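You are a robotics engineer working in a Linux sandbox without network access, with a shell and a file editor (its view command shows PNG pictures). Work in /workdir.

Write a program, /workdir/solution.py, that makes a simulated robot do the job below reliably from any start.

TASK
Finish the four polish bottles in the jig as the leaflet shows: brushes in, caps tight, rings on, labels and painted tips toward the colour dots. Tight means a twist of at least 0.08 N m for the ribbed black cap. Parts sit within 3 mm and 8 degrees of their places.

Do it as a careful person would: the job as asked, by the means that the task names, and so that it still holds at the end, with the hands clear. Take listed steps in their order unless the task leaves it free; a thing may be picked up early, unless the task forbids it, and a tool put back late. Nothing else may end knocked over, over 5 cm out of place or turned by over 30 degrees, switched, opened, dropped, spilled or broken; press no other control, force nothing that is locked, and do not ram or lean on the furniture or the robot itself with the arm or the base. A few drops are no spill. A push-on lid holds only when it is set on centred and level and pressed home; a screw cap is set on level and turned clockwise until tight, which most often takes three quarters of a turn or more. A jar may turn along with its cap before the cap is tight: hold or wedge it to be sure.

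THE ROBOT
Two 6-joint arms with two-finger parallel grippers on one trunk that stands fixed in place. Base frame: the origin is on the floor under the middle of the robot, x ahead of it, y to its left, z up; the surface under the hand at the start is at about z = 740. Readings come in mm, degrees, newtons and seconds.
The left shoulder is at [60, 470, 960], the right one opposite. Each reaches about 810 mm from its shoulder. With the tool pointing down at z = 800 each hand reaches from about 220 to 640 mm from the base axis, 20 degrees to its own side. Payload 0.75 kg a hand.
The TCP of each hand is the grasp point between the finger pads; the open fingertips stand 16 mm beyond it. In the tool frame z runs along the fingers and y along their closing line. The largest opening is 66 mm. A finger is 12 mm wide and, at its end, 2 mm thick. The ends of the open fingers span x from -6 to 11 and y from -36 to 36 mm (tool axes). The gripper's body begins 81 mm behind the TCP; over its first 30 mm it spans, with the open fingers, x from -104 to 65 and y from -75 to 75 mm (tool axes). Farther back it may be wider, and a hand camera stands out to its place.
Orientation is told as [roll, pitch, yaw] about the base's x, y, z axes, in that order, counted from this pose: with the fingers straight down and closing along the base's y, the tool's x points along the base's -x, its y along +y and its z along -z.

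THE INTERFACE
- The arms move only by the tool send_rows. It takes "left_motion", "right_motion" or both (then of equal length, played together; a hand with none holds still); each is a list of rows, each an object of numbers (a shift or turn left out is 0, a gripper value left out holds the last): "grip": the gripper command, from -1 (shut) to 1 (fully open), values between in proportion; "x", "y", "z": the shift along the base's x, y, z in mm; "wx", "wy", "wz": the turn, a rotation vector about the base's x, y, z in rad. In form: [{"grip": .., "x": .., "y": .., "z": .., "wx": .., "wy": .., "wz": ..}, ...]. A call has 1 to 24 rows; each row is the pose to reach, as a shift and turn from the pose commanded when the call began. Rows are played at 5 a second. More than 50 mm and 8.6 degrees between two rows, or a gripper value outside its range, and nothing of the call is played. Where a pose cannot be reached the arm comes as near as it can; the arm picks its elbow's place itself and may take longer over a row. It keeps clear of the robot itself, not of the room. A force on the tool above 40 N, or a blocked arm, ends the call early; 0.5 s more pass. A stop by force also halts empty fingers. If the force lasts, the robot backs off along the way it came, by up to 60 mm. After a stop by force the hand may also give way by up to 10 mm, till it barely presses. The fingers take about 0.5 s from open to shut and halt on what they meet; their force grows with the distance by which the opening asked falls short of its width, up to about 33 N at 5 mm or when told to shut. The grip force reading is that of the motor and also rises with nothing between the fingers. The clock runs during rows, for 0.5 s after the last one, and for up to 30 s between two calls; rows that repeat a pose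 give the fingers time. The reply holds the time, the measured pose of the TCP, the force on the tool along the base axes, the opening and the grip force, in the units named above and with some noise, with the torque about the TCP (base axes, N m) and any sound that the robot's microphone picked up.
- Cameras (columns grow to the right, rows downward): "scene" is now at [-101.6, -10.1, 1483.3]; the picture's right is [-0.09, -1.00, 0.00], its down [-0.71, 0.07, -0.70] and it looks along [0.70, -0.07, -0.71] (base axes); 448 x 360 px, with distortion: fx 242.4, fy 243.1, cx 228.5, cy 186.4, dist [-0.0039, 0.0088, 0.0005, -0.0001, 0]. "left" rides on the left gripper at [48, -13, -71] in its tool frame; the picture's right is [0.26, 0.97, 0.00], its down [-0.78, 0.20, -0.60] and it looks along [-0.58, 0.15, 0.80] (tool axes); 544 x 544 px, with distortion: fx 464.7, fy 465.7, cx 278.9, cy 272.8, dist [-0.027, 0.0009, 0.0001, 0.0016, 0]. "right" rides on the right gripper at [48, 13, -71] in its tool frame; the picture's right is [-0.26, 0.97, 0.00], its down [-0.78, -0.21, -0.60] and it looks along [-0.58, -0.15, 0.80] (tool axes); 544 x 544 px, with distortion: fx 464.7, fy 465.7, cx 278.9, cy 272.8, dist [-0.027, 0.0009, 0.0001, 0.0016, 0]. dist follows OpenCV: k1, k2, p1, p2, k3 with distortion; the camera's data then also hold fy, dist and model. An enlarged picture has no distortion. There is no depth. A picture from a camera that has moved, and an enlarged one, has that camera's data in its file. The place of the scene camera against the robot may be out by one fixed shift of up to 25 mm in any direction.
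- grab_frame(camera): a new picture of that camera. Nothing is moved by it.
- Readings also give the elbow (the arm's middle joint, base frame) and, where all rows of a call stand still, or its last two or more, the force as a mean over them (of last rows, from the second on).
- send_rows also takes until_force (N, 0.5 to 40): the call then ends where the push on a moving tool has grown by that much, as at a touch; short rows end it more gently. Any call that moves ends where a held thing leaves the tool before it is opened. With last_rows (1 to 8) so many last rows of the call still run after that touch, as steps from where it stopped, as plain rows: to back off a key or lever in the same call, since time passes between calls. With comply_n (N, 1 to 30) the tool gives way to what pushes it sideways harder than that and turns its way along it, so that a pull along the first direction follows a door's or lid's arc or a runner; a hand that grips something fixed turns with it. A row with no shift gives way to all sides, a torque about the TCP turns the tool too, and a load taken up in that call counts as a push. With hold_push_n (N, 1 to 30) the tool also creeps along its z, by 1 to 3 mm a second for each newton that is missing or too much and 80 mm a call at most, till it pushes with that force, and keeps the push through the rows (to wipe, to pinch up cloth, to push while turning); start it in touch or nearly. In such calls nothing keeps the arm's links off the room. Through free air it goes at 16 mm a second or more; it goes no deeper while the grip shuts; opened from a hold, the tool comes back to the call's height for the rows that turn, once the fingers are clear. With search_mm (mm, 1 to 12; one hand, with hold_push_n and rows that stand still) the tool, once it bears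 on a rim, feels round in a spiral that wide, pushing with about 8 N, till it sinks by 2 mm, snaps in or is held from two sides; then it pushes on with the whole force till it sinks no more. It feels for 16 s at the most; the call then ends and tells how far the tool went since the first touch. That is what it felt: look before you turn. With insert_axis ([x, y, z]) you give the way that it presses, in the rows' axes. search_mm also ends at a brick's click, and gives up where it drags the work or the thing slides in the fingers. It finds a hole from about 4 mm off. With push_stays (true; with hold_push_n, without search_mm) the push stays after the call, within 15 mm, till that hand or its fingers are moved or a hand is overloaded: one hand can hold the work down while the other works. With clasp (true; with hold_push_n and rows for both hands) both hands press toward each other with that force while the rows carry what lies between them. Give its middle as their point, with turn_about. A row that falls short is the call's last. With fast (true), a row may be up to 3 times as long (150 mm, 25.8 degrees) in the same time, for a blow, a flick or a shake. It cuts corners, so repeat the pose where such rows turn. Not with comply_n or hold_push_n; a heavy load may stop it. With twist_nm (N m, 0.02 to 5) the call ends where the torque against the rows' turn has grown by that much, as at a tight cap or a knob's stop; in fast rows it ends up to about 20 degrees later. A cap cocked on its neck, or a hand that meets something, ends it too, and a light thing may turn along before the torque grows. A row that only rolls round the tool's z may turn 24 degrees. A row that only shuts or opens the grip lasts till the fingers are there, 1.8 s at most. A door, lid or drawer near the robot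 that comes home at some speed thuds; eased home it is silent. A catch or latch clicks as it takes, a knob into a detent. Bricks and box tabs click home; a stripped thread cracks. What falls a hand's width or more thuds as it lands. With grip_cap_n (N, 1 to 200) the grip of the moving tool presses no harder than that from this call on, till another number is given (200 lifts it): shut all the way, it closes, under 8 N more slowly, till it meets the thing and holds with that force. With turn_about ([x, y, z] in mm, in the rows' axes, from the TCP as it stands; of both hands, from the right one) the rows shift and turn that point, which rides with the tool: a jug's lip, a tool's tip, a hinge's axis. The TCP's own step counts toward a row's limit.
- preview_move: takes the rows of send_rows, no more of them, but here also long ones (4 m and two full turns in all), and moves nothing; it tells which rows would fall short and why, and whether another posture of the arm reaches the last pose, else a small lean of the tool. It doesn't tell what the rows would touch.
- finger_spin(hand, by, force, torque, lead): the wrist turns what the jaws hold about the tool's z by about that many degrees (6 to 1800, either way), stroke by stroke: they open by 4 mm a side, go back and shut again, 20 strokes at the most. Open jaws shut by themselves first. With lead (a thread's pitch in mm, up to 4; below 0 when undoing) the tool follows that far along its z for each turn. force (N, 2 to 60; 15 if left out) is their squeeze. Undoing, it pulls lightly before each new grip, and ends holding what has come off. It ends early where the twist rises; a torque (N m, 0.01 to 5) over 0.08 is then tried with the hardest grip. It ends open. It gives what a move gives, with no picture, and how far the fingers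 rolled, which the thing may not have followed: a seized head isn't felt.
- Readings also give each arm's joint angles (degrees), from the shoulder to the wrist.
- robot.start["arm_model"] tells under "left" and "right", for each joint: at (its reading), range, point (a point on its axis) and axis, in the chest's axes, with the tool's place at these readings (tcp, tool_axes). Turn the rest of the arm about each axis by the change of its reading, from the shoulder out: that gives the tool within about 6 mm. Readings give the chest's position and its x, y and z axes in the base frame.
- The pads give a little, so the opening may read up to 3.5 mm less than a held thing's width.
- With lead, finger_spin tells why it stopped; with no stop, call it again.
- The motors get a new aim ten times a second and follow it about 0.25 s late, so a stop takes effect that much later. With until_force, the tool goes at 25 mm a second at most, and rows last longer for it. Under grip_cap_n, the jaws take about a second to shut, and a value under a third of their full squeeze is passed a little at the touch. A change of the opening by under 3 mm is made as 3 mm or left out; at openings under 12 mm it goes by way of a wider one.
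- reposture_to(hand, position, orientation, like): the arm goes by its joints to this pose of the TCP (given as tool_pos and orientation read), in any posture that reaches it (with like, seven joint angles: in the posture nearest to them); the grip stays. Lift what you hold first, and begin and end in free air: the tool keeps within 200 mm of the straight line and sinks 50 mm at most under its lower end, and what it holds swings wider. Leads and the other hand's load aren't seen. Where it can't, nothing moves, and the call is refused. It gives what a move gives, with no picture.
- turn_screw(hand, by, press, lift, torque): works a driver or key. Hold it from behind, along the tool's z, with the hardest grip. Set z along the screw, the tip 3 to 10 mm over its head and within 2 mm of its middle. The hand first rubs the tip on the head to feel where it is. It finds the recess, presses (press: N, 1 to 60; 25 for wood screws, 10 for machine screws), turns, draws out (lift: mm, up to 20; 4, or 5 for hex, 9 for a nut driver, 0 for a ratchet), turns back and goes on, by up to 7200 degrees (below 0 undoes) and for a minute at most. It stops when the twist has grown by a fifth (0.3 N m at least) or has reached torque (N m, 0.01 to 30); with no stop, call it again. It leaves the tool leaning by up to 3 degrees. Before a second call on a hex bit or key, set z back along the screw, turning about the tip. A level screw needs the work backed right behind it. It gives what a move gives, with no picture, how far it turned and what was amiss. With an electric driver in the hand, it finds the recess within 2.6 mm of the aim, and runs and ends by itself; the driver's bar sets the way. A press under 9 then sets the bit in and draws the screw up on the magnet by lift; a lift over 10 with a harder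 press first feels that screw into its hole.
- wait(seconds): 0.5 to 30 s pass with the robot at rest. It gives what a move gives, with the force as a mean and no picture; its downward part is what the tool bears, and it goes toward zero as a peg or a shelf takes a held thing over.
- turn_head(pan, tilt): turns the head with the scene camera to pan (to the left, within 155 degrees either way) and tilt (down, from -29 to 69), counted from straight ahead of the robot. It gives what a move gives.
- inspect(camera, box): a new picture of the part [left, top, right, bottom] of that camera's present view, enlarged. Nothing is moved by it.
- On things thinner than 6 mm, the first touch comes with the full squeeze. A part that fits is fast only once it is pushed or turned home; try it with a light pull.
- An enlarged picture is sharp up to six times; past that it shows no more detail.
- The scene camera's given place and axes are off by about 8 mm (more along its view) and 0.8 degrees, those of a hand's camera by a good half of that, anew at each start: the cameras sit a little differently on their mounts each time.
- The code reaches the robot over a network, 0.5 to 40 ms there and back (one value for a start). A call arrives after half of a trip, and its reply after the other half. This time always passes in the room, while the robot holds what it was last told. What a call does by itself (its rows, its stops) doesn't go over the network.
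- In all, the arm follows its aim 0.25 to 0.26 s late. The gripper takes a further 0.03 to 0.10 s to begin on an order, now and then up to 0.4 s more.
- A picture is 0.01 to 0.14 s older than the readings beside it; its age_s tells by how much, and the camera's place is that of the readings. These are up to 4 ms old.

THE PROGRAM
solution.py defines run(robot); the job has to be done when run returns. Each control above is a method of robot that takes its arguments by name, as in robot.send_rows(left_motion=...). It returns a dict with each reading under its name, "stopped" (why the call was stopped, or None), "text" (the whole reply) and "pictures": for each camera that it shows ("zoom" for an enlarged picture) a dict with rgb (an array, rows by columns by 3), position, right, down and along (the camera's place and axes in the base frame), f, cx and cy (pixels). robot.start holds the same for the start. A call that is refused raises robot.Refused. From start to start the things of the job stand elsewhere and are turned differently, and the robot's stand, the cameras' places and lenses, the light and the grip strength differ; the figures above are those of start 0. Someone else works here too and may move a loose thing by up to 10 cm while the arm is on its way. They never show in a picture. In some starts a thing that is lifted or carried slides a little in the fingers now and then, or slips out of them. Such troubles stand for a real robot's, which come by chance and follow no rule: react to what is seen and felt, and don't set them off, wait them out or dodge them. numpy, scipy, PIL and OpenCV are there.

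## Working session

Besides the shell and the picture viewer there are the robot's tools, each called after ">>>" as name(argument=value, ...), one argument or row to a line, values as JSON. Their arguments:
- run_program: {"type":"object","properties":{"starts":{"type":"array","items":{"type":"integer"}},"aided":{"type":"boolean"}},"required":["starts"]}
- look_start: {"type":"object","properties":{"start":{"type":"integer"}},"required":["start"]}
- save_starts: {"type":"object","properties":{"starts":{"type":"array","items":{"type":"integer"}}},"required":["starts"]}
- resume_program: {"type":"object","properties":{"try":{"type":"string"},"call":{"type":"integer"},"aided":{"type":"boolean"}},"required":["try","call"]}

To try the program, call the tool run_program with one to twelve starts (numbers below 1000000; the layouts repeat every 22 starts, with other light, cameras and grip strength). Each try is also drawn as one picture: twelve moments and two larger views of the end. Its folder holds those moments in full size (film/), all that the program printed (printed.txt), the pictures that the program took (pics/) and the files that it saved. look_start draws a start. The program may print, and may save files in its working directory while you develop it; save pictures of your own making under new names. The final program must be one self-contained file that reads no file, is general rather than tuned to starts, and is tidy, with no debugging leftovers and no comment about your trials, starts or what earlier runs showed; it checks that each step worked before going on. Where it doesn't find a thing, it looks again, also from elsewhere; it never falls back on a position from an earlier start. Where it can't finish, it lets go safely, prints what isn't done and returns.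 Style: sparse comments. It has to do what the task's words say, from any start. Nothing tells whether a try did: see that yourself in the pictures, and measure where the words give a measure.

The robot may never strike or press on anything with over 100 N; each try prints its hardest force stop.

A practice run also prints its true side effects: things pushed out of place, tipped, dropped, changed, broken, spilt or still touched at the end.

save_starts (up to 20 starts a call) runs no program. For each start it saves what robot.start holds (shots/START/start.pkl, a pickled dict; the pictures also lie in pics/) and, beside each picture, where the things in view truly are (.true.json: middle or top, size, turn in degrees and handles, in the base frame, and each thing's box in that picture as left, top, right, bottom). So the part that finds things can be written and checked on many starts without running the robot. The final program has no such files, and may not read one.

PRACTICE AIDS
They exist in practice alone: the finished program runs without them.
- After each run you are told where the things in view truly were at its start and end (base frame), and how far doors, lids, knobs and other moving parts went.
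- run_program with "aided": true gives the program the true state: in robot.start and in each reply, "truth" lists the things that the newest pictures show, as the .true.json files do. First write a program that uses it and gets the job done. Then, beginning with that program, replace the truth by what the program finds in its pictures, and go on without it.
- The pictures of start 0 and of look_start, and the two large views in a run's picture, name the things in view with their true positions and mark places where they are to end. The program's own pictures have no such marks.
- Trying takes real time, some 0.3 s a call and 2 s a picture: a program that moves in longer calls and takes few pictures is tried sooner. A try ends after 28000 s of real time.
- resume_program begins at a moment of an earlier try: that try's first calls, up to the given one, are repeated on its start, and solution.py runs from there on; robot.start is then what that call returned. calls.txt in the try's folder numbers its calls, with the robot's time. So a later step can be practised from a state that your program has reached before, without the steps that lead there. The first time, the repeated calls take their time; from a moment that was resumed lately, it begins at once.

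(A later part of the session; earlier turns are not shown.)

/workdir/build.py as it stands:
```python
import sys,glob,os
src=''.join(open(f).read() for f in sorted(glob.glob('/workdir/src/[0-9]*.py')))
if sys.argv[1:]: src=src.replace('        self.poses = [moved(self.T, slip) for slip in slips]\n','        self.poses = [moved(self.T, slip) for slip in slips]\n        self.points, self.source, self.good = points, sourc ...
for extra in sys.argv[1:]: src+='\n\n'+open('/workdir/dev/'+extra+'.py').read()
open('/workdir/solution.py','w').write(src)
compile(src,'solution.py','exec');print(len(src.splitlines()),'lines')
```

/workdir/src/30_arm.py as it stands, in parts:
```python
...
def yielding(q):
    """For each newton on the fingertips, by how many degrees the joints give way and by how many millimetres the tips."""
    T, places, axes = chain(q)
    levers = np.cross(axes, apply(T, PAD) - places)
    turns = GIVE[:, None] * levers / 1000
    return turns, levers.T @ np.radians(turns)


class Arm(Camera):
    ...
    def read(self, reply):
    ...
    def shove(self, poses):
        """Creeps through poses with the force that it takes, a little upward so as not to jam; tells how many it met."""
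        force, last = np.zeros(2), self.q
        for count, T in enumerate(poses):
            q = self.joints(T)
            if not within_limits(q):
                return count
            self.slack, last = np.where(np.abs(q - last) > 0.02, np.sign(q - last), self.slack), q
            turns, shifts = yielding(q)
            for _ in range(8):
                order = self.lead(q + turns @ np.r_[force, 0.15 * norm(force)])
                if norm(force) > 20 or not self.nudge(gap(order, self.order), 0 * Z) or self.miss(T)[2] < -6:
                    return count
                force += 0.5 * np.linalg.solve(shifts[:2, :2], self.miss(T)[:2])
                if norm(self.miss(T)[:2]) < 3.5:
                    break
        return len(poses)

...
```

```bash
cd /workdir && sed -n 1900,2300p solution.py
```

```text
            wanted = [(shape, count) for shape, count in self.missing(kind) if shape.name in kinds]
            view = wanted and self.scan(board.at)
            for shape, count in wanted:
                self.seek(view, shape, count)

    def search(self, kind):
        """Looks for things of one kind with the hands' cameras, first around the place where one was lost."""
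        places = grid((230, 370, 510, 650), range(-350, 491, 140), [TABLE + 10])
        if self.lost is not None:
            places = np.vstack([np.r_[self.lost, TABLE + 10], places[np.argsort(norm(places[:, :2] - self.lost))]])
        wanted = self.missing(kind)
        for at in places:
            view = self.scan(at)
            if any([self.seek(view, shape, count) for shape, count in wanted]):
                return

    def reconsider(self, kind):
        """Looks once more, also at the places where a close look has found nothing."""
        self.disproved = []
        self.survey(kind)

    def locate(self, part):
        """Measures a loose part from two or more sides, till its label or its open end is known."""
        arm, shape, views = self.nearer(part.at), part.shape, []
        others, signs, fit = self.things(part), np.zeros(4), None
        for _ in range(4):
            wanted = None
            if not part.oriented and fit:
                wanted = (np.array([-quarter(part.T, k)[:3, 1] for k in range(4) if signs[k] > -0.5])
                          if part.kind == "bottle" else np.outer((-1, 1), part.T[:3, 2]))
                if len(views) >= 2 and wanted[:, 2].max() < -0.5:
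                    break
            views.insert(0, self.watch(arm, part, views, wanted))
            self.sight_boards(views[0])
            span = 8 if fit else 16
            fit = (detect_racked(views, part.at, span, self.boards[1]) if part.racked
                   else detect(views, shape, part.at, span, others, self.supports(), [part.T]))
            if not fit or fit.score < 0.4:
                fit = None
                if len(views) >= 2:
                    break
                continue
            if part.racked:
                step = fit.T[:3, 3] - part.at
                for body in [self.boards[1]] + [other for other in self.parts if other.racked]:
                    body.T = shifted(body.T, step * (1, 1, 0))
            part.T, part.oriented = fit.T, part.kind in ("ring", "brush")
            signs = self.orient(part, views, fit.poses)
            if len(views) >= 2 and part.oriented and fit.score > 0.6:
                break
        if not fit or fit.score < 0.5:
            self.parts.remove(part)
            self.disproved.append(part)
            self.lost = part.at[:2]
            raise Trouble(f"the {part.kind} is not where it was seen")
        part.located, part.views = True, views

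    def orient(self, part, views, poses):
        """Turns the part's frame to where the pictures show the label or the open end."""
        others = self.things(part)
        if part.kind == "cap":
            signs = sum(bore_signs(view, T, others) for view, T in zip(views, poses))
            part.oriented = abs(signs[0] - signs[1]) > 0.6
            part.T = turned_over(part.T) if signs[1] > signs[0] + 0.1 else part.T
        elif part.kind == "bottle":
            signs = sum(label_signs(view, T, part.colour, others) for view, T in zip(views, poses))
            best, second = np.sort(signs)[:-3:-1]
            part.oriented = best - second > 0.6 and best > -0.3
            if part.oriented:
                part.T = quarter(part.T, signs.argmax())
        else:
            return None
        return signs


# ----------------------------------------------------------------- the job

STEPS = ("bottle", "brush", "cap", "ring")
TIGHT = 0.08
THREAD = 8.0
SHORTFALLS = {"bottle": 4.0, "brush": 4.0, "cap": 9.0, "ring": 32.0}
SNAGS = {"bottle": (0, 0), "brush": (0, 0), "cap": (3, 10), "ring": (12, 41)}
STROKES = {"bottle": POCKET_DEPTH, "brush": 39.0, "cap": 18.0, "ring": 38.0}
ENDS = {"bottle": -24.0, "brush": -26.0, "cap": -18.0, "ring": -5.0}


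def lift_of(part):
    """How far a part has to rise before it is free."""
    return 52.0 if part.racked or (part.kind == "ring" and part.at[2] > JIG_TOP + 12) else 25.0


def leans(part):
    return part.kind == "cap" and 0.2 < abs(part.T[2, 2]) < 0.95


class Job(Bench):
    home = None

    def prepare(self):
        self.find_jig()
        for arm in self.arms:
            self.calibrate(arm, 3)
        self.survey()
        self.home = state_of(self.jig.T)

    def loose(self):
        return [body for body in self.things(self.jig) if getattr(body, "slot", None) is None]

    def bring_jig(self):
        """Draws the jig to where the arms can work upright over it."""
        pulls = 0
        while remoteness(state_of(self.jig.T)) > (20 if pulls else 30) and pulls < 7:
            slots = [slot for slot in range(4) if all(part.slot != slot for part in self.parts)]
            number, slot, end = plan_pull(self.jig.T, slots, self.loose() + [STAND])
            self.pull(self.arms[number], slot, end)
            pulls += 1
        if pulls:
            for arm in self.arms:
                self.calibrate(arm, 3)

    def pull(self, arm, slot, end):
        """Hooks the shut fingers into a pocket and draws it to a point."""
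        def hook(at, z):
            out = at - arm.shoulder[:2]
            R = aim(heading(out), np.degrees(np.arcsin(np.clip((norm(out) - 570) / 200, 0, 0.6))))
            return pose(np.r_[at, z] - R @ (PAD[0], 0, 12), R)

        self.go(arm, arm.joints(hook(apply(self.jig.T, POCKETS[slot])[:2], JIG_TOP + 55)))
        seen = self.sight_jig(arm.look())
        if not seen:
            self.find_jig(self.jig.at[:2])
            return self.calibrate(arm, 2)
        start, top = apply(seen.T, POCKETS[slot])[:2], apply(seen.T, POCKETS[slot])[2]
        arm.set_opening(0, 2)
        arm.line(hook(start, top + 22), 12)
        arm.settle(hook(start, top + 12), within=2)
        arm.line(hook(start, top - 7), 6)
        if arm.miss(hook(start, top - 7))[2] > -6:
            end = end + unit(end - start) * 11
            for at in np.linspace(start, end, int(norm(end - start) / 30) + 2)[1:]:
                step = arm.miss(hook(at, top - 7))
                step[2] = max(0.7 * step[2], min(arm.push() - 8, 0))
                if norm(step[:2]) > 55 or not arm.nudge(step, rows=4):
                    break
            arm.nudge(np.r_[unit(start - end) * 8, 0, 0, 0, 0])
        arm.slack, arm.order = np.zeros(6), arm.nominal(arm.q + sag(arm.q))
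        arm.follow(arm.sweep(raised(arm, arm.q, 60)))
        arm.set_opening(66, 0)
        self.find_jig(dragged(state_of(self.jig.T)[None], POCKETS[[slot]], end[None], 95)[-1, 0, :2])

    def return_jig(self):
        """Pushes the jig back to where it stood."""
        self.find_jig(self.jig.at[:2])
        self.find_boards()
        failed = []
        for _ in range(12):
            before = self.jig.T
            if astray(state_of(before), self.home) < 40:
                return
            push = plan_push(self.arms, before, self.home, self.fixtures + self.loose(), failed)
            if not push:
                break
            self.attempt(self.push, *push)
            self.find_jig(self.jig.at[:2])
            failed = failed + [push[:2]] if norm(gap(self.jig.T, before)) < 5 else []
            if not failed:
                self.mind_rings()
        if astray(state_of(self.jig.T), self.home) > 85:
            raise Trouble("the jig cannot be pushed to its place")

    def mind_rings(self):
        """The rings creep round on their bottles while the jig slides, so they are checked and turned back."""
        slots = [slot for slot in range(4) if self.finished("ring", slot)]
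        for slot in slots:
            self.attempt(self.confirm, self.placed("ring", slot))
        self.finish("ring", slots)

    def push(self, arm, side, slant, length, touch):
        """Sets the shut fingers down beside the jig and slides it along."""
        def tool(jig, back=0.0, up=0.0):
            return jig @ shifted(touch, Z * up - back * SIDES[side][:3, 0])

        arm.set_opening(0, 1)
        self.go(arm, arm.joints(tool(self.jig.T, BERTH, OVERLOOK)))
        seen = self.sight_jig(arm.look()) or self.sight_jig(self.head.look(self.jig.at, 165))
        if not seen:
            raise Trouble("the jig has moved")
        start = shifted(self.jig.T, Z * (seen.T[2, 3] - JIG_TOP))
        arm.line(tool(start, BERTH, OVERLOOK - 15), hold=0)
        arm.settle(tool(start, BERTH, OVERLOOK - 22), within=2)
        if arm.line(tool(start, BERTH), 7, free=False) and arm.miss(tool(start, BERTH))[2] > -6:
            track = start @ poses_of(pushed(side, slant, length, length // 5 + 2), 0)
            count = arm.shove([tool(start, 4), *tool(track)])
            self.put_jig(track[max(count - 2, 0)])
            arm.line(shifted(arm.tool(), 3 * Z - BERTH * (self.jig.T @ SIDES[side])[:3, 0]), 6)
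        self.lift(arm, OVERLOOK)

    # ---- taking a part

    def spots(self, arm, part):
        """Free places on the table where the arm can change its grasp."""
        places = grid(range(270, 421, 25), np.arange(190, 431, 25) * arm.side, [TABLE + 4])
        places = places[np.abs(norm((places - arm.shoulder)[:, :2]) - 375) < 45]
        free = distances(places, self.obstacles(part), 95, -np.inf)
        free += 40 * (part.grasped > 2) * self.random.random(len(free))
        first = free.argmax()
        second = np.argmax(free - 30 * ramp(norm(places - places[first]), 90, 30))
        return places[[first, second], :2]

    def goals(self, kind, slot, base=None):
        """The poses in which a part counts as placed."""
        if base is None:
            base = self.jig.T @ pose(BOTTLE_SEATS[slot])
        yaws = heading(self.jig.T[:3, 0]) + around(15 if kind in ("brush", "cap") else 360)
        return np.array([flat(*base[:2, 3], base[2, 3] + SEATS[kind], yaw) for yaw in yaws])

    def placed(self, kind, slot):
        return next((part for part in self.parts if (part.kind, part.slot) == (kind, slot)), None)

    def plan(self, part, slot, direct=True):
        goals = self.goals(part.kind, slot)
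        if not part.oriented:
            goals = np.array([quarter(goals[0], k) for k in range(4)])
        for slant in (0, 10, 20):
            moves = [plan_move(arm, part, goals, self.spots(arm, part), self.obstacles(part), lift_of(part), slant,
                               direct and part.oriented)
                     for arm in self.arms if norm(part.at - arm.shoulder) < 800]
            if any(moves):
                return min(filter(None, moves), key=lambda move: move.cost)
        part.located = False
        raise Trouble(f"no way to grasp the {part.kind}")

    def faces_front(self, view, part, T):
        """Whether nothing in a picture speaks against the label being on the -y side."""
        signs = label_signs(view, T, part.colour, self.things(part))
        return signs[0] > signs[1:].max() - 0.5

    def grasp(self, part, move):
        arm = move.arm
        stand_off = part.T @ move.reach @ STAND_OFF
        wide = room(stand_off[None], hand_points(66), self.obstacles())[0] > 12
        if abs(arm.opening - (66 if wide else move.opening)) > 3:
            arm.set_opening(66 if wide else move.opening, 1)
        self.go(arm, arm.joints(stand_off))
        view = arm.look(part.at, part.shape.radius + 25)
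        level = levelled(part.shape, part.T, 2) is not None
        cov = spread(5, 5, 2.5, *[0.7 if level else 4] * 2, 5)
        fit = max((Fit([view] + part.views, part.shape, part.T, cov, self.things(part), reach) for reach in (2.5, 6)),
                  key=lambda fit: fit.score)
        end_on = part.kind == "cap" and abs(unit(view.eye - part.at) @ part.T[:3, 2]) > 0.96
        if not fit.count or fit.scores[0] < (0.35 if end_on or part.kind == "brush" else 0.5):
            part.located = False
            raise Trouble(f"the {part.kind} has moved")
        part.T = fit.T
        if part.kind == "bottle" and part.oriented and not self.faces_front(view, part, fit.T):
            part.located = part.oriented = False
            raise Trouble("the label is on another side")
        tool = part.T @ move.reach
        if abs(arm.opening - move.opening) > 3:
            arm.set_opening(move.opening, 1)
        arm.line(tool @ pose(Z * -32), 12, hold=0)
        arm.settle(tool @ pose(Z * -26), onward=tool[:3, 2], within=1.2, tries=3)
        part.located, part.views = False, []
        if not arm.line(tool, 6, free=False):
            raise Trouble("the hand met something")
        for _ in range(2):
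            miss = arm.miss(tool)
            if abs(miss[2]) > 1.5 or norm(miss[:2]) > 2.5:
                arm.nudge(np.r_[np.clip(miss[:3], -5, 5) * 0.8, 0, 0, 0])
        before = arm.tool()
        arm.set_opening(0, 3)
        if abs(arm.opening - move.width + 1) > 3.5:
            raise Trouble(f"the fingers missed the {part.kind}")
        arm.load, arm.held = part, inv(move.grasp)
        part.grasped += 1
        arm.held[[0, 2], 3] += apply(inv(before), part.at)[[0, 2]] - inv(move.reach)[[0, 2], 3]

    def lift(self, arm, height):
        up = arm.tool(raised(arm, arm.q, height))
        if not arm.line(up, 8):
            raise Trouble(f"the {arm.name} arm was stopped: {arm.stopped}")

    def sight_load(self, arm, view, tool=None):
        """Measures how the part sits in the fingers, in which it may have slid or swung."""
        def fit_from(step, reach):
            fit = Fit([view], part.shape, tool @ moved(arm.held, step, PAD), cov, (), reach)
            fit.worth = fit.score * (fit.count >= 28) - 0.05 * any(step) - abs(step[4]) / 500
            return fit

        part, tool = arm.load, arm.tool() if tool is None else tool
        axes = block_diag(tool[:3, :3], tool[:3, :3])
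        cov = axes @ spread(3, 0.5, 3, 1.5, 6, 1.5) @ axes.T
        steps = [np.r_[0, 0, 0, Y * swing] for swing in range(-77, 78, 7)]
        steps += [np.r_[x, 0, z, 0, 0, 0] for x, z, _ in circle(7, 0, 6)]
        fit = max([fit_from(np.zeros(6), 2)] + [fit_from(step, 4.5) for step in steps], key=lambda fit: fit.worth)
        if fit.worth < (0.6 if part.kind == "brush" else 0.45):
            return None
        arm.held = inv(tool) @ fit.T
        return fit

    def show_load(self, arm):
        """Turns the side of the fingers to the scene camera and measures the load in its picture."""
        at = np.array([380, 150 * arm.side, 930])
        tools, sight = poses_from(at, POSTURES), unit(self.head.place(None)[:3, 3] - at) @ POSTURES
        costs = strain(arm, tools) - 6 * np.abs(sight[:, 1]) + 10 * ramp(sight[:, 2], -0.35, -0.6)
        self.go(arm, arm.joints(tools[costs.argmin()]))
        view = self.head.look(at, 70)
        hand = Fit([view], fingers(arm.opening), arm.tool(), spread(4, 4, 4, 0.7, 0.7, 0.7), (), 8)
        view.screens = [Body(hand.shape, hand.T)]
        return hand.score > 0.5 and self.sight_load(arm, view, hand.T)

    # ---- putting it down

    def lower(self, arm, T, point, beyond=2.0, press=6.0):
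        """Goes down till a little beyond a pose or till it bears on something; tells how far it fell short."""
        for count in range(24):
            miss, push = arm.miss(T, point), arm.push()
            if miss[2] > beyond or push > press or (push > 2 and arm.force[2] > 14):
                break
            step = min(np.clip(-miss[2] / 2, 2.5, 4 + 2 * count), press + 2 - push) + max(-push, 0) / 2
            if not arm.nudge(np.r_[miss[:2] * 0.5 * (push < 3), -step, miss[3:] * 0.3], point, int(step / 3) + 1):
                break
        return -arm.miss(T, point)[2]

    def let_go(self, arm):
        part = arm.load
        part.T, arm.load = arm.tool() @ arm.held, None
        arm.nudge(np.r_[0, 0, max(arm.push(), 0) + 3, 0, 0, 0])
        arm.set_opening(arm.opening + 13, 2)
        self.lift(arm, 45)

    def easiest(self, arm, targets):
        """That one of the poses to which the held part is brought most easily."""
        tools = targets @ inv(arm.held)
        costs = strain(arm, tools) + np.minimum(strain(arm, tools, HOVER), 20)
        if np.isinf(costs.min(initial=np.inf)):
            raise Trouble(f"the {arm.load.kind} cannot be put there with this grasp")
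        costs += 6 * (arm.load.tries > 0) * self.random.random(len(costs))
        best = np.argsort(costs)[:8]
        tight = [crowding(tool, arm.opening - 5, self.obstacles(), Z * 40)[0] for tool in tools[best]]
        return targets[best[np.argmin(costs[best] / 2 + np.minimum(tight, 9))]]

    def set_down(self, arm, target=None):
        part = arm.load
        if target is None:
            spots, R = self.spots(arm, part), (arm.tool() @ arm.held)[:3, :3]
            targets = stages(part, spots)
            if np.isinf(strain(arm, targets @ inv(arm.held)).min()):
                targets = np.array([resting(part, spot, turn(Z * yaw) @ R) for spot in spots for yaw in around(18)])
            target = self.easiest(arm, targets)
        self.go(arm, arm.joints(shifted(target @ inv(arm.held), Z * 25)))
        self.sight_load(arm, arm.look())
        tool = target @ inv(arm.held)
        arm.line(shifted(tool, Z * 7))
        self.lower(arm, tool, arm.held[:3, 3], 3, 4)
        self.let_go(arm)
        R = frame_with_z(target[:3, 2] * (1, 1, 0) + X / 10, Z) if part.kind == "brush" else target[:3, :3]
        part.T = resting(part, part.at[:2], R)
        part.located = part.oriented and part.kind != "brush"

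    def sight_stack(self, view, slot, hiding=()):
        """The pose that a picture gives to the place of a slot's bottle, or None."""
        seen = self.sight_jig(view, hiding)
        if not seen:
            return None
        base = self.placed("bottle", slot)
        if not base:
            return seen.T @ pose(BOTTLE_SEATS[slot])
        others = self.things(base) + list(hiding)
        fit = Fit([view], base.shape, seen.T @ base.seat, spread(1, 1, 0.3, 0.3, 0.3, 2.5), others, 2.5)
        return fit.T if fit.score > 0.5 else seen.T @ base.seat

    def outlook(self, arm, gate, slot):
        """Joint angles near a pose at which the slot and enough of the jig show past the fingers and their load."""
        own = np.vstack([circle(r, z, 8, POCKETS[slot]) for r, z in ((15, 20), (6, 32), (20, 0))])
        marks = apply(self.jig.T, np.vstack([own] + [mark.points for mark in JIG.marks]))
        shifts = np.vstack([Z * 8] + [circle(r, z, 8) for r, z in ((22, 12), (44, 18), (44, 45), (70, 45))])
        tools = poses_from(gate[:3, 3] + shifts, gate[:3, :3])
        q, costs = arm.joints(tools), norm(shifts) / 200 + 0.3 * arm.load.tries * self.random.random(len(tools))
        costs += 5 * ramp(room(tools, self.riders(arm), self.obstacles()), 8, 4) + 10 * ~within_limits(q)
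        for i, tool in enumerate(tools):
            screens = [Body(fingers(arm.opening), tool), Body(arm.load.shape, tool @ arm.held), STAND]
            shown = np.all(np.abs(arm.pixel(apply(arm.tool() @ inv(tool), marks)) / arm.size - 0.5) < 0.5, 1)
            shown &= ~hidden(apply(tool, arm.mount()[:3, 3]), marks, screens)
            costs[i] += 1 - shown[:len(own)].mean() + ramp(shown[len(own):].sum(), 130, 50)
        return q[costs.argmin()]

    def rock(self, arm, T, point):
        """Keeps a light push on a part that has snagged and works it sideways till it sinks on."""
        back = unit(arm.miss(T, point)[:2])
        aside = back[::-1] * (1, -1)
        for step in (back * 6, aside * 5, aside * -10, aside * 5 - back * 11, back * 5):
            before = arm.miss(T, point)[2]
            arm.nudge(np.r_[step, arm.push() - 5, 0, 0, 0], point, 3)
            if arm.miss(T, point)[2] > before + 2:
                return True
        return False

    def take_aim(self, arm, slot, above):
        """Brings the held part near its place and measures both; tells the tool pose that seats it."""
        part, shown = arm.load, False
```

```bash
cd /workdir && sed -n 2300,2610p solution.py
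```

```text
        part, shown = arm.load, False
        for _ in range(3):
            held, target = arm.held, self.easiest(arm, self.goals(part.kind, slot))
            self.go(arm, self.outlook(arm, shifted(target @ inv(held), above), slot))
            view = arm.look()
            if not (self.sight_load(arm, view) or shown):
                shown = True
                self.show_load(arm)
            elif norm(gap(arm.held, held)[3:]) < 8:
                load = Body(part.shape, arm.tool() @ arm.held)
                base = self.sight_stack(view, slot, [load])
                if base is None:
                    raise Trouble("the jig has moved")
                goals = self.goals(part.kind, slot, base)
                return goals[np.argmax(goals[:, :3, 0] @ load.T[:3, 0])] @ inv(arm.held)
        raise Trouble(f"the {part.kind} does not stay put in the fingers")

    def leave(self, arm, slot):
        """Lets go of a part that is in its place."""
        arm.load.slot, arm.load.seat = slot, inv(self.jig.T) @ self.goals(arm.load.kind, slot)[0]
        self.let_go(arm)
        self.put_jig(self.jig.T)

    def twirl(self, arm, slot):
        """Turns a ring on its bottle till its tip points the right way."""
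        for _ in range(2):
            by = wrap(heading(self.jig.T[:3, 0]) - heading((arm.tool() @ arm.held)[:3, 0]))
            arm.nudge(np.r_[0, 0, 0, Z * by], arm.held[:3, 3], int(abs(by) / 5) + 1)
        self.leave(arm, slot)

    def insert(self, arm, slot):
        """Lowers the held part into its place and lets it go."""
        kind = arm.load.kind
        above = Z * (STROKES[kind] + 4)
        for count in range(3):
            aside = self.random.choice(circle(1.3, 0, 8)) * (count * arm.load.tries > 0)
            tool = shifted(self.take_aim(arm, slot, above), aside)
            point = apply(arm.held, Z * ENDS[kind])
            arm.line(shifted(tool, above + Z * 10), hold=0)
            arm.settle(shifted(tool, above), point)
            short = self.lower(arm, tool, point)
            for _ in range(3):
                if SNAGS[kind][0] < short < SNAGS[kind][1] and not arm.dropped():
                    self.rock(arm, tool, point)
                    short = self.lower(arm, tool, point)
            if short < SHORTFALLS[kind] or arm.dropped():
                return self.leave(arm, slot)
            arm.line(shifted(tool, above + Z * 10))
        raise Trouble(f"the {kind} does not go in")

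    def sight_seated(self, view, part, goal):
        """The fit of a part at its place; a ring may point any way, or hang higher on the cap."""
        def best(tries, worth):
            return max((Fit([view], part.shape, T, cov, self.things(part), reach) for T, reach in tries), key=worth)

        def spun(*heights):
            return [(goal @ flat(0, 0, up, spin), 3) for up, spin in grid(heights, around(12))]

        cov, plain = spread(1, 1, 3, 3, 3, 12 if part.kind == "ring" else 3), [(goal, 2), (goal, 5)]
        if part.kind != "ring":
            return best(plain, lambda fit: fit.score)
        seated, hanging = (best(tries, lambda fit: fit.evidence) for tries in (plain + spun(0), spun(9, 18, 27)))
        return hanging if hanging.evidence > seated.evidence + 5 else seated

    def confirm(self, part):
        """Looks whether a part sits in its place and faces the right way; if not, it counts as loose again."""
        arm, views, sightings = self.nearer(part.at), [], []
        front = -self.jig.T[None, :3, 1] if part.kind == "bottle" else None
        slant = 10 if part.kind == "ring" else 42  # from the side, a ring's tip blends in with its bottle
        leeway = 7 if norm((part.at - arm.shoulder)[:2]) > 690 else 4 if part.done else 3
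        for _ in range(3):
            views.append(self.watch(arm, part, views, front, slant))
            base = self.sight_stack(views[-1], part.slot)
            if base is None:
                continue
            goal = self.goals(part.kind, part.slot, base)[0]
            fit = self.sight_seated(views[-1], part, goal)
            sightings.append((fit, views[-1]))
            if fit.score < 0.55 or (part.kind != "brush" and (fit.count < 18 or fit.cov[5, 5] > 2)):
                continue
            off = gap(fit.T, goal)
            if part.kind == "ring" and abs(off[5]) > leeway:
                part.done = False
                break
            facing = part.kind != "bottle" or (abs(off[5]) < 4 and self.faces_front(views[-1], part, fit.T))
            if facing and norm(off[:3]) < 2.3 and norm(off[3:5]) < 6:
                part.done = True
                return
        if part.done:
            return
        if not sightings:
            raise Trouble("the jig has moved")
        fit, view = max(sightings, key=lambda sighting: sighting[0].evidence)
        if fit.score < 0.55 or part.kind == "brush":
            self.doubt(part)
        level = levelled(part.shape, fit.T, 5)
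        part.slot, part.T, part.views = None, fit.T if level is None else level, [view]
        part.located = part.oriented = part.kind == "ring"
        raise Trouble(f"the {part.kind} does not sit right")

    def doubt(self, part):
        """Looks elsewhere for a part that does not show in its place. If it is not found, it gets another check."""
        self.parts.remove(part)
        self.lost, part.tries, known = part.at[:2], part.tries + 1, list(self.parts)
        self.survey(part.kind)
        for other in [other for other in self.parts if other not in known and not other.racked]:
            self.attempt(self.locate, other)
        (self.parts if self.missing(part.kind) and part.tries < 3 else self.doubted).append(part)
        raise Trouble(f"the {part.kind} does not show in its place")

    # ---- screwing the caps down

    def sight_cap(self, view, cap):
        """The place of a cap's bottle in a picture and the pose of the cap, which may be cocked."""
        base = self.sight_stack(view, cap.slot)
        if base is None:
            raise Trouble("the jig has moved")
        at = base[:3, 3]
        guesses = [pose(at + Z * height) for height in (31, 38)]
        guesses += [moved(pose(at + Z * (39 + lean / 4)), np.r_[0, 0, 0, axis], at + Z * (21 + lean / 4))
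                    for lean in (11, 21, 31) for axis in circle(lean, 0, 3 + lean // 2)]
        fits = [Fit([view], CAP, T, spread(1, 1, 3, 4, 4, 1), self.things(cap), 3) for T in guesses]
        fit = max(fits, key=lambda fit: fit.score - angle(fit.T[:3, 2], Z) / 250)
        if fit.score < 0.45:
            self.doubt(cap)
        return at, fit.T

    def grip_cap(self, arm, at, roll):
        """Rolls the open fingers back and shuts them on the cap."""
        arm.set_opening(36, 2)
        arm.roll(roll - arm.q[5])
        arm.nudge(np.r_[(at - apply(arm.tool(), Z * 8)) * 0.7, 0, 0, 0])
        arm.set_opening(0, 3)
        if abs(arm.opening - 19) > 3:
            raise Trouble("the fingers missed the cap")

    def stroke(self, arm, idle):
        """Turns the cap till the wrist's range ends or the twist rises; tells the second highest rise."""
        rises = []
        while arm.q[5] < (160 if rises else 140) and len(rises) < 7:
            if not arm.roll(6 if rises else 16, sink=0 if rises else 0.15):
                raise Trouble(f"the {arm.name} arm was stopped: {arm.stopped}")
            rise = arm.twist - np.median(idle)
            if rises or rise > 1.3 * TIGHT:
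                rises.append(rise)
            else:
                idle.append(arm.twist)
        return sorted(rises + [0.0, 0.0])[-2]

    def screw(self, arm, at):
        """Straightens the cap with two pinches and turns it till the fingers slide on it; tells the twist."""
        idle, twists = [], [0.0]
        for _ in range(5):
            arm.roll(6)
            idle.append(arm.twist)
        for roll in (20, -70):
            self.grip_cap(arm, at, roll)
        for _ in range(7):
            self.grip_cap(arm, at, -158)
            twists.append(self.stroke(arm, idle))
            if max(twists) > 2 * TIGHT or np.sum(np.array(twists) > TIGHT) == 3:
                break
        arm.set_opening(36, 2)
        return max(twists)

    def tighten(self, cap):
        arm = self.nearer(cap.at)
        axes = aim(heading(cap.at - arm.shoulder), 0, 30 * cap.tries)
        arm.set_opening(66, 1)
        self.go(arm, arm.joints(pose(cap.at + Z * 58, axes)))
        base, seen = self.sight_cap(arm.look(), cap)
        at, cocked = base + Z * 41, angle(seen[:3, 2], Z) > 12
        if cocked:
            axes = turn(Z * wrap(heading(seen[:3, 2]) - heading(axes[:, 1]), 180)) @ axes
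            arm.line(pose(at + Z * 50, axes))
        arm.settle(pose(at + Z * 38, axes), Z * 8, within=1.0)
        if not arm.line(pose(at + Z * 8, axes), 6, free=False):
            raise Trouble("the hand met something")
        if cocked:
            arm.set_opening(22, 3)
        twist = self.screw(arm, at)
        self.lift(arm, 50)
        base, seen = self.sight_cap(self.watch(arm, cap), cap)
        if twist < 1.5 * TIGHT or seen[2, 3] - base[2] > 34:
            raise Trouble("the cap is not tight")
        cap.done, cap.seat = True, shifted(cap.seat, -Z * THREAD)
        self.put_jig(self.jig.T)

    # ---- the whole job

    def fetch(self, kind, slot):
        """A loose part for a slot; if none is known, it is looked for."""
        tone = shape_of(kind, slot).tone
        for look in (None, self.survey, self.search, self.reconsider):
            if look:
                look(kind)
            loose = [part for part in self.parts if (part.kind, part.colour, part.slot) == (kind, tone, None)]
            if loose:
                return min(loose, key=lambda part: (part.tries, norm(part.at - self.nearer(part.at).shoulder)))
        self.parts += [part for part in self.doubted if (part.kind, part.slot) == (kind, slot)][-1:]
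        raise Trouble(f"no {kind} is in sight")

    def advance(self, kind, slot):
        """Does the next thing that brings a part to its place."""
        part = self.placed(kind, slot)
        if part:
            return self.tighten(part) if kind == "cap" else self.confirm(part)
        arm = next((arm for arm in self.arms if arm.load), None)
        if arm:
            arm.load.tries += 1
            if arm.load.oriented and arm.load.tries % 3:
                return self.insert(arm, slot)
            arm.load.oriented = False
            return self.set_down(arm)
        part = self.fetch(kind, slot)
        part.tries += 1
        if not part.located:
            self.locate(part)
        move = self.plan(part, slot)
        seated = kind == "ring" and move.final and norm(part.at - move.target[:3, 3]) < 8
        if seated:
            move.reach, move.grasp = shifted(move.reach, Z * 2.5), shifted(move.grasp, Z * 2.5)
        self.grasp(part, move)
        part.tries = 0
        if seated:
            return self.twirl(move.arm, slot)
        self.lift(move.arm, lift_of(part))
        return self.insert(move.arm, slot) if move.final else self.set_down(move.arm, move.target)

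    def secure(self, cap):
        """Moves a cap that leans on the rack to the bare table, before a jog can make it roll away."""
        self.locate(cap)
        if leans(cap):
            move = self.plan(cap, 0, direct=False)
            self.grasp(cap, move)
            self.lift(move.arm, lift_of(cap))
            self.set_down(move.arm, move.target)

    def recover(self):
        """Gets the hands free and up, and finds the jig and what has slipped out."""
        fallen = []
        for arm in self.arms:
            if arm.dropped():
                self.lost = (arm.tool() @ arm.held)[:2, 3]
                fallen.append(arm.load.kind)
                self.parts.remove(arm.load)
                arm.load = None
            if not arm.load and 3 < arm.opening < 56 and arm.grip < -0.9:
                arm.set_opening(arm.opening + 10)
            if arm.tool()[2, 3] < TABLE + 110:
                arm.line(arm.tool(raised(arm, arm.q, 55)))
        before = self.jig.T
        self.find_jig(self.jig.at[:2])
        for kind in fallen:
            self.survey(kind)
        if norm(gap(self.jig.T, before)) > 15 and not any(arm.load for arm in self.arms):
            self.bring_jig()

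    def attempt(self, action, *arguments):
        try:
            action(*arguments)
            return True
        except (Trouble, ValueError) as trouble:
            self.trouble = trouble
            return False

    def finished(self, kind, slot):
        return getattr(self.placed(kind, slot), "done", False)

    def finish(self, kind, slots):
        """Does one step of the leaflet for these slots."""
        tries, slot = dict.fromkeys(slots, 0), None
        while pending := [slot for slot in slots if not self.finished(kind, slot) and tries[slot] < 24]:
            if slot not in pending or not (self.placed(kind, slot) or any(arm.load for arm in self.arms)):
                slot = min(pending, key=lambda slot: tries[slot] // 3)
            tries[slot] += 1
            if not self.attempt(self.advance, kind, slot):
                tries[slot] += 1
                any(self.attempt(self.recover) for _ in range(3))
        self.empty_hands()

    def work(self):
        for action in (self.prepare, self.bring_jig):
            if not any(self.attempt(action) for _ in range(4)):
                return
        for cap in list(filter(leans, self.parts)):
            if not self.attempt(self.secure, cap):
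                self.attempt(self.recover)
                self.empty_hands()
        slots = list(range(4))
        for kind in STEPS:
            self.finish(kind, slots)
            slots = [slot for slot in slots if self.finished(kind, slot)]

    def empty_hands(self):
        for arm in self.arms:
            for _ in range(3):
                if arm.load and not self.attempt(self.set_down, arm):
                    self.attempt(self.recover)


def run(robot):
    job = Job(robot)
    job.work()
    job.empty_hands()
    returned = job.home is None or any(job.attempt(job.return_jig) for _ in range(3))
    for arm in job.arms:
        job.attempt(job.park, arm)
    undone = [f"{kind} of the {colour} place" for kind in STEPS for slot, colour in enumerate(COLOURS)
              if not job.finished(kind, slot)] + ["putting the jig back"] * (not returned)
    print(f"Not done ({job.trouble}): {', '.join(undone)}." if undone else "All four bottles are finished.")
```

```bash
cd /workdir && python3 - <<'E'
p='src/30_arm.py'
s=open(p).read()
a='"""For each newton on the fingertips, by how many degrees the joints give way and by how many millimetres the tips."""'
assert a in s
s=s.replace(a,'"""How far the joints and the fingertips give way for each newton on the tips."""')
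b='"""Creeps through poses with the force that it takes, a little upward so as not to jam; tells how many it met."""'
assert b in s
s=s.replace(b,'"""Creeps through poses with the force that it takes, a little upward against jamming; tells how many it met."""')
open(p,'w').write(s)
E
python3 build.py && awk 'length>120{print FILENAME": "FNR": "length}' solution.py; sed -n 404,612p solution.py; python3 -m pyflakes solution.py 2>&1 | head; python3 -c "import solution"; cp solution.py dev/final_candidate4.py
```

```text
2610 lines
        return unit(np.concatenate([(uv - self.centre) / self.f, np.ones_like(uv[..., :1])], -1)) @ self.T[:3, :3].T

    def on_level(self, uv, z):
        rays = self.rays(uv)
        return self.eye + rays * ((z - self.eye[2]) / np.minimum(rays[..., 2], -1e-3))[..., None]

    def scale(self, point):
        """Pixels for a millimetre at that place."""
        return self.f / np.maximum((point - self.eye) @ self.T[:3, 2], 1.0)

    def shows(self, uv, border=3):
        return np.all((uv >= border) & (uv < self.size - border), -1)

    def tone(self, name):
        """For each pixel, how well it matches a tone, from 0 to 1."""
        if not self.tones:
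            self.smooth = cv2.GaussianBlur(self.image, (0, 0), 0.8)
            self.tones["hsv"] = cv2.split(cv2.cvtColor(self.smooth, cv2.COLOR_RGB2HSV))
        if name not in self.tones:
            self.tones[name] = np.float32(tone_match(name, *self.tones["hsv"]))
        return self.tones[name]

    def blobs(self, name, least, known=(), thick=1):
        """Middles and areas of the patches of a tone, leaving out thin lines and the known clouds of points."""
        mask = np.uint8(self.tone(name) > 0.5)
        for points in known:
            stamp(mask, self.project(points.mean(0) + (points - points.mean(0)) * 1.15), 0)
        if thick > 1:
            mask = cv2.morphologyEx(mask, cv2.MORPH_CLOSE, np.ones((thick // 2, thick // 2)))
            mask = cv2.morphologyEx(mask, cv2.MORPH_OPEN, cv2.getStructuringElement(cv2.MORPH_ELLIPSE, (thick, thick)))
        _, _, stats, centres = cv2.connectedComponentsWithStats(mask)
        keep = np.flatnonzero(stats[1:, 4] >= least) + 1
        return centres[keep], stats[keep, 4]


def stamp(canvas, uv, value):
    cv2.fillConvexPoly(canvas, np.int32(np.round(cv2.convexHull(np.float32(uv)) * 8)), value, shift=3)


def tone_match(name, hue, sat, value):
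    def band(middle, width):
        return ramp(np.abs(wrap(hue - middle)), width + 4, width - 4)

    if name == "black":
        return ramp(value + sat * value, 125, 85)
    if name == "white":
        return ramp(sat, 0.35, 0.2) * ramp(value, 60, 100)
    lit = ramp(sat * value, 8, 20)
    if name == "pink":
        return band(335, 22) * ramp(sat, 0.22, 0.34) * lit
    if name == "teal":
        return band(178, 30) * ramp(sat, 0.22, 0.38) * lit
    if name == "purple":
        return band(275, 28) * ramp(sat, 0.25, 0.4) * lit
    if name == "orange":
        return band(12, 14) * ramp(sat, 0.58, 0.7) * lit
    return band(33, 10) * ramp(sat, 0.28, 0.4) * lit


def sample(image, uv):
    uv = np.float32(uv)
    return cv2.remap(image, uv[..., 0], uv[..., 1], cv2.INTER_LINEAR, borderMode=cv2.BORDER_REPLICATE)


def hidden(eye, points, bodies, tones=None, skip=None, grow=1.5):
    """Which points lie behind one of the bodies, or before one of their own tone."""
    reach = norm(points - eye)
    rays = (points - eye) / reach[:, None]
    out = np.zeros(len(points), bool)
    for body in bodies:
        origin, local = apply(inv(body.T), eye), rays @ body.T[:3, :3]
        for solid in body.shape.solids:
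            to = solid.centre - origin
            near = np.flatnonzero(to @ to - (local @ to) ** 2 < (solid.radius + grow) ** 2)
            if skip is not None:
                near = near[skip[near] != id(solid)]
            if len(near):
                entry = solid.entry(origin, local[near], grow)
                out[near] |= entry < reach[near] - 2 * grow - 0.5
                if tones is not None and solid.tone:
                    out[near] |= np.isfinite(entry) & (tones[near] == solid.tone)
    return out


def outline(view, shape, T, others=()):
    """Points on the visible edges of a shape, their outward normals in the picture, their tones."""
    pieces = []
    for solid in shape.solids:
        if solid.traced:
            points = apply(T, solid.points)
            uv = view.project(points)
            loop = cv2.convexHull(np.float32(uv), returnPoints=False)[:, 0]
            loop = np.r_[loop, loop[0]]
            run = np.r_[0, np.cumsum(norm(np.diff(uv[loop], axis=0)) + 1e-6)]
            count = int(np.clip(run[-1] / view.scale(points.mean(0)) / shape.step, 12, 160))
            at = np.interp((np.arange(count) + 0.5) / count * run[-1], run, np.arange(len(run)))
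            a, b = points[loop[at.astype(int)]], points[loop[at.astype(int) + 1]]
            pieces.append((a + (b - a) * (at % 1)[:, None], unit(b - a), solid.tone, id(solid)))
    for mark in shape.marks:
        rays = unit(apply(inv(T), view.eye) - mark.points)
        rise = rays @ mark.facing
        keep = rise > 0.15
        if mark.window:
            radius, level = mark.window
            keep = norm((mark.points * rays[:, 2:] + rays * (level - mark.points[:, 2:]))[:, :2]) < radius * abs(rise)
        along = -mark.along * np.sign(rise)[:, None] @ T[:3, :3].T
        pieces.append((apply(T, mark.points[keep]), along[keep], mark.tone, id(shape.solids[0]) if mark.window else 0))
    counts = [len(piece[0]) for piece in pieces]
    points, along = (np.vstack([piece[i] for piece in pieces]) for i in (0, 1))
    tones = np.repeat(np.array([piece[2] for piece in pieces], object), counts)
    owners = np.repeat([piece[3] for piece in pieces], counts)
    uv = view.project(points)
    normals = unit(view.project(points + 0.1 * along) - uv)[:, ::-1] * (1, -1)
    keep = view.shows(uv) & ~hidden(view.eye, points, others, tones)
    traced = owners != 0
    if len(shape.solids) > 1:
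        keep &= ~hidden(view.eye, points, [Body(shape, T)], np.where(traced, tones, None), owners, 0.1)
    return points[keep], normals[keep], tones[keep]


def find_edges(view, uv, normals, tones, radius):
    """Offset along each normal to the likeliest edge, and how clear that edge is."""
    view.tone("black")
    pitch = max(0.5, radius / 12, min(radius, 5) / 4)
    steps = np.arange(-radius - 5 * pitch, radius + 5.1 * pitch, pitch)
    line = uv[:, None] + normals[:, None] * steps[:, None]
    aside = normals[:, None, ::-1] * (1.5, -1.5)
    profile = sum(sample(view.smooth, line + k * aside) for k in (-1, 0, 1)) / 3
    slope = norm(profile[:, 2:] - profile[:, :-2]) / np.sqrt(2 * pitch)
    before, here, after = slope[:, 3:-5], slope[:, 4:-4], slope[:, 5:-3]
    clear = ramp(here, 1.2, 6) * ((here >= before) & (here > after))
    for tone in set(tones) - {None}:
        rows = tones == tone
        match = profile[rows].max(2) if tone == "black" else sample(view.tone(tone), line[rows])
        inside = (match[:, :-10] + match[:, 2:-8]) / 2
        outside = (match[:, 8:-2] + match[:, 10:]) / 2
        if tone == "black":
            clear[rows] *= ramp(inside / (outside + 5), 0.95, 0.7) * ramp(inside, 135, 95)
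        else:
            least = 0.8 * inside if tone == "white" else 0.5 * (1 - outside)
            clear[rows] *= np.maximum(ramp(inside - outside, 0, 0.5), least)
    offsets = steps[5:-5]
    best = (clear * np.minimum(here, 40) ** 0.3 * np.exp(-(offsets / radius) ** 2)).argmax(1)
    a, b, c, clear = (m[np.arange(len(uv)), best] for m in (before, here, after, clear))
    return offsets[best] + pitch * np.clip((a - c) / np.minimum(2 * (a - 2 * b + c), -1e-6), -1, 1), clear


def pixel_motion(view, points, normals, about):
    """How far points move along their normals in the picture for each part of a step."""
    p = (points - view.eye) @ view.T[:3, :3]
    g = np.c_[normals, -np.sum(normals * p[:, :2], 1) / p[:, 2]] * (view.f / p[:, 2:]) @ view.T[:3, :3].T
    return np.hstack([g, np.radians(np.cross(points - about, g))])


class Fit:
    """A shape drawn onto the edges in pictures, starting from a guess with its covariance.

    The pose is the one that the first picture shows; each other camera may be off a little.
    """

    def __init__(self, views, shape, guess, cov, others=(), reach=4.0, start=None):
        self.shape, self.T, self.cov = shape, guess if start is None else start, cov
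        self.score, self.count = 0.0, 0
        prior = np.linalg.inv(block_diag(cov, *[spread(*[view.slop] * 3, 0.3, 0.3, 0.3) for view in views[1:]]))
        slips = np.zeros((len(views), 6))
        for stage in np.geomspace(reach, 0.6, int(2.5 + 2 * np.log(reach / 0.6))):
            traces = [self.trace(view, moved(self.T, slip), stage, others) for view, slip in zip(views, slips)]
            counts = [len(trace[0]) for trace in traces]
            if counts[0] < 10:
                return
            points, motion, offset, clear = (np.concatenate(column) for column in zip(*traces))
            source = np.repeat(np.arange(len(views)), counts)
            J = np.hstack([motion] + [motion * (source == i)[:, None] for i in range(1, len(views))])
            drift = np.r_[gap(self.T, guess, self.T[:3, 3]), slips[1:].ravel()]
            step = np.zeros(len(prior))
            for width in (0.4, 0.25, 0.15, 0.15):
                weight = 11 * clear / (1 + ((offset - J @ step) / width) ** 2)
                info = (J.T * weight) @ J
                step = np.linalg.solve(info + prior, (J.T * weight) @ offset - prior @ drift)
            self.T = moved(self.T, step[:6])
            slips[1:] += step[6:].reshape(-1, 6)
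        good = clear / (1 + ((offset - J @ step) / 0.5) ** 4)
        self.scores = [good[source == i].sum() / max(count, 1) for i, count in enumerate(counts)]
        self.score, self.count = good.sum() / (len(points) + 2), counts[0]
        self.info, self.cov = info[:6, :6], np.linalg.inv(info + prior)[:6, :6]
        self.poses = [moved(self.T, slip) for slip in slips]

    @property
    def evidence(self):
        return (self.score - 0.4) * self.count

    def trace(self, view, T, reach, others):
        """Edge points, how they move and how far off they are, in units of the search radius."""
        points, normals, tones = outline(view, self.shape, T, view.screens + list(others))
        if not len(points):
            return points, np.zeros((0, 6)), np.zeros(0), np.zeros(0)
        radius = max(2.0, reach * view.scale(T[:3, 3]))
        offset, clear = find_edges(view, view.project(points), normals, tones, radius)
        return points, pixel_motion(view, points, normals, T[:3, 3]) / radius, offset / radius, clear


def spot_jig(view, guess=None, cov=None, filled=()):
    """The pose of the jig that puts its dots, or the bottles in filled pockets, on blobs of their colours; or None."""
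    spots = []
    for slot, colour in enumerate(COLOURS):
        uv, area = view.blobs(colour, 15)
        anchor, least, most = (POCKETS[slot] + Z * 12, 250, 2000) if slot in filled else (DOTS[slot], 60, 300)
        places = view.on_level(uv, JIG_TOP + anchor[2])
        slant = np.abs(view.rays(uv)[:, 2]) / (view.rays(uv) @ view.T[:3, 2])
python3.13: No module named pyflakes
```

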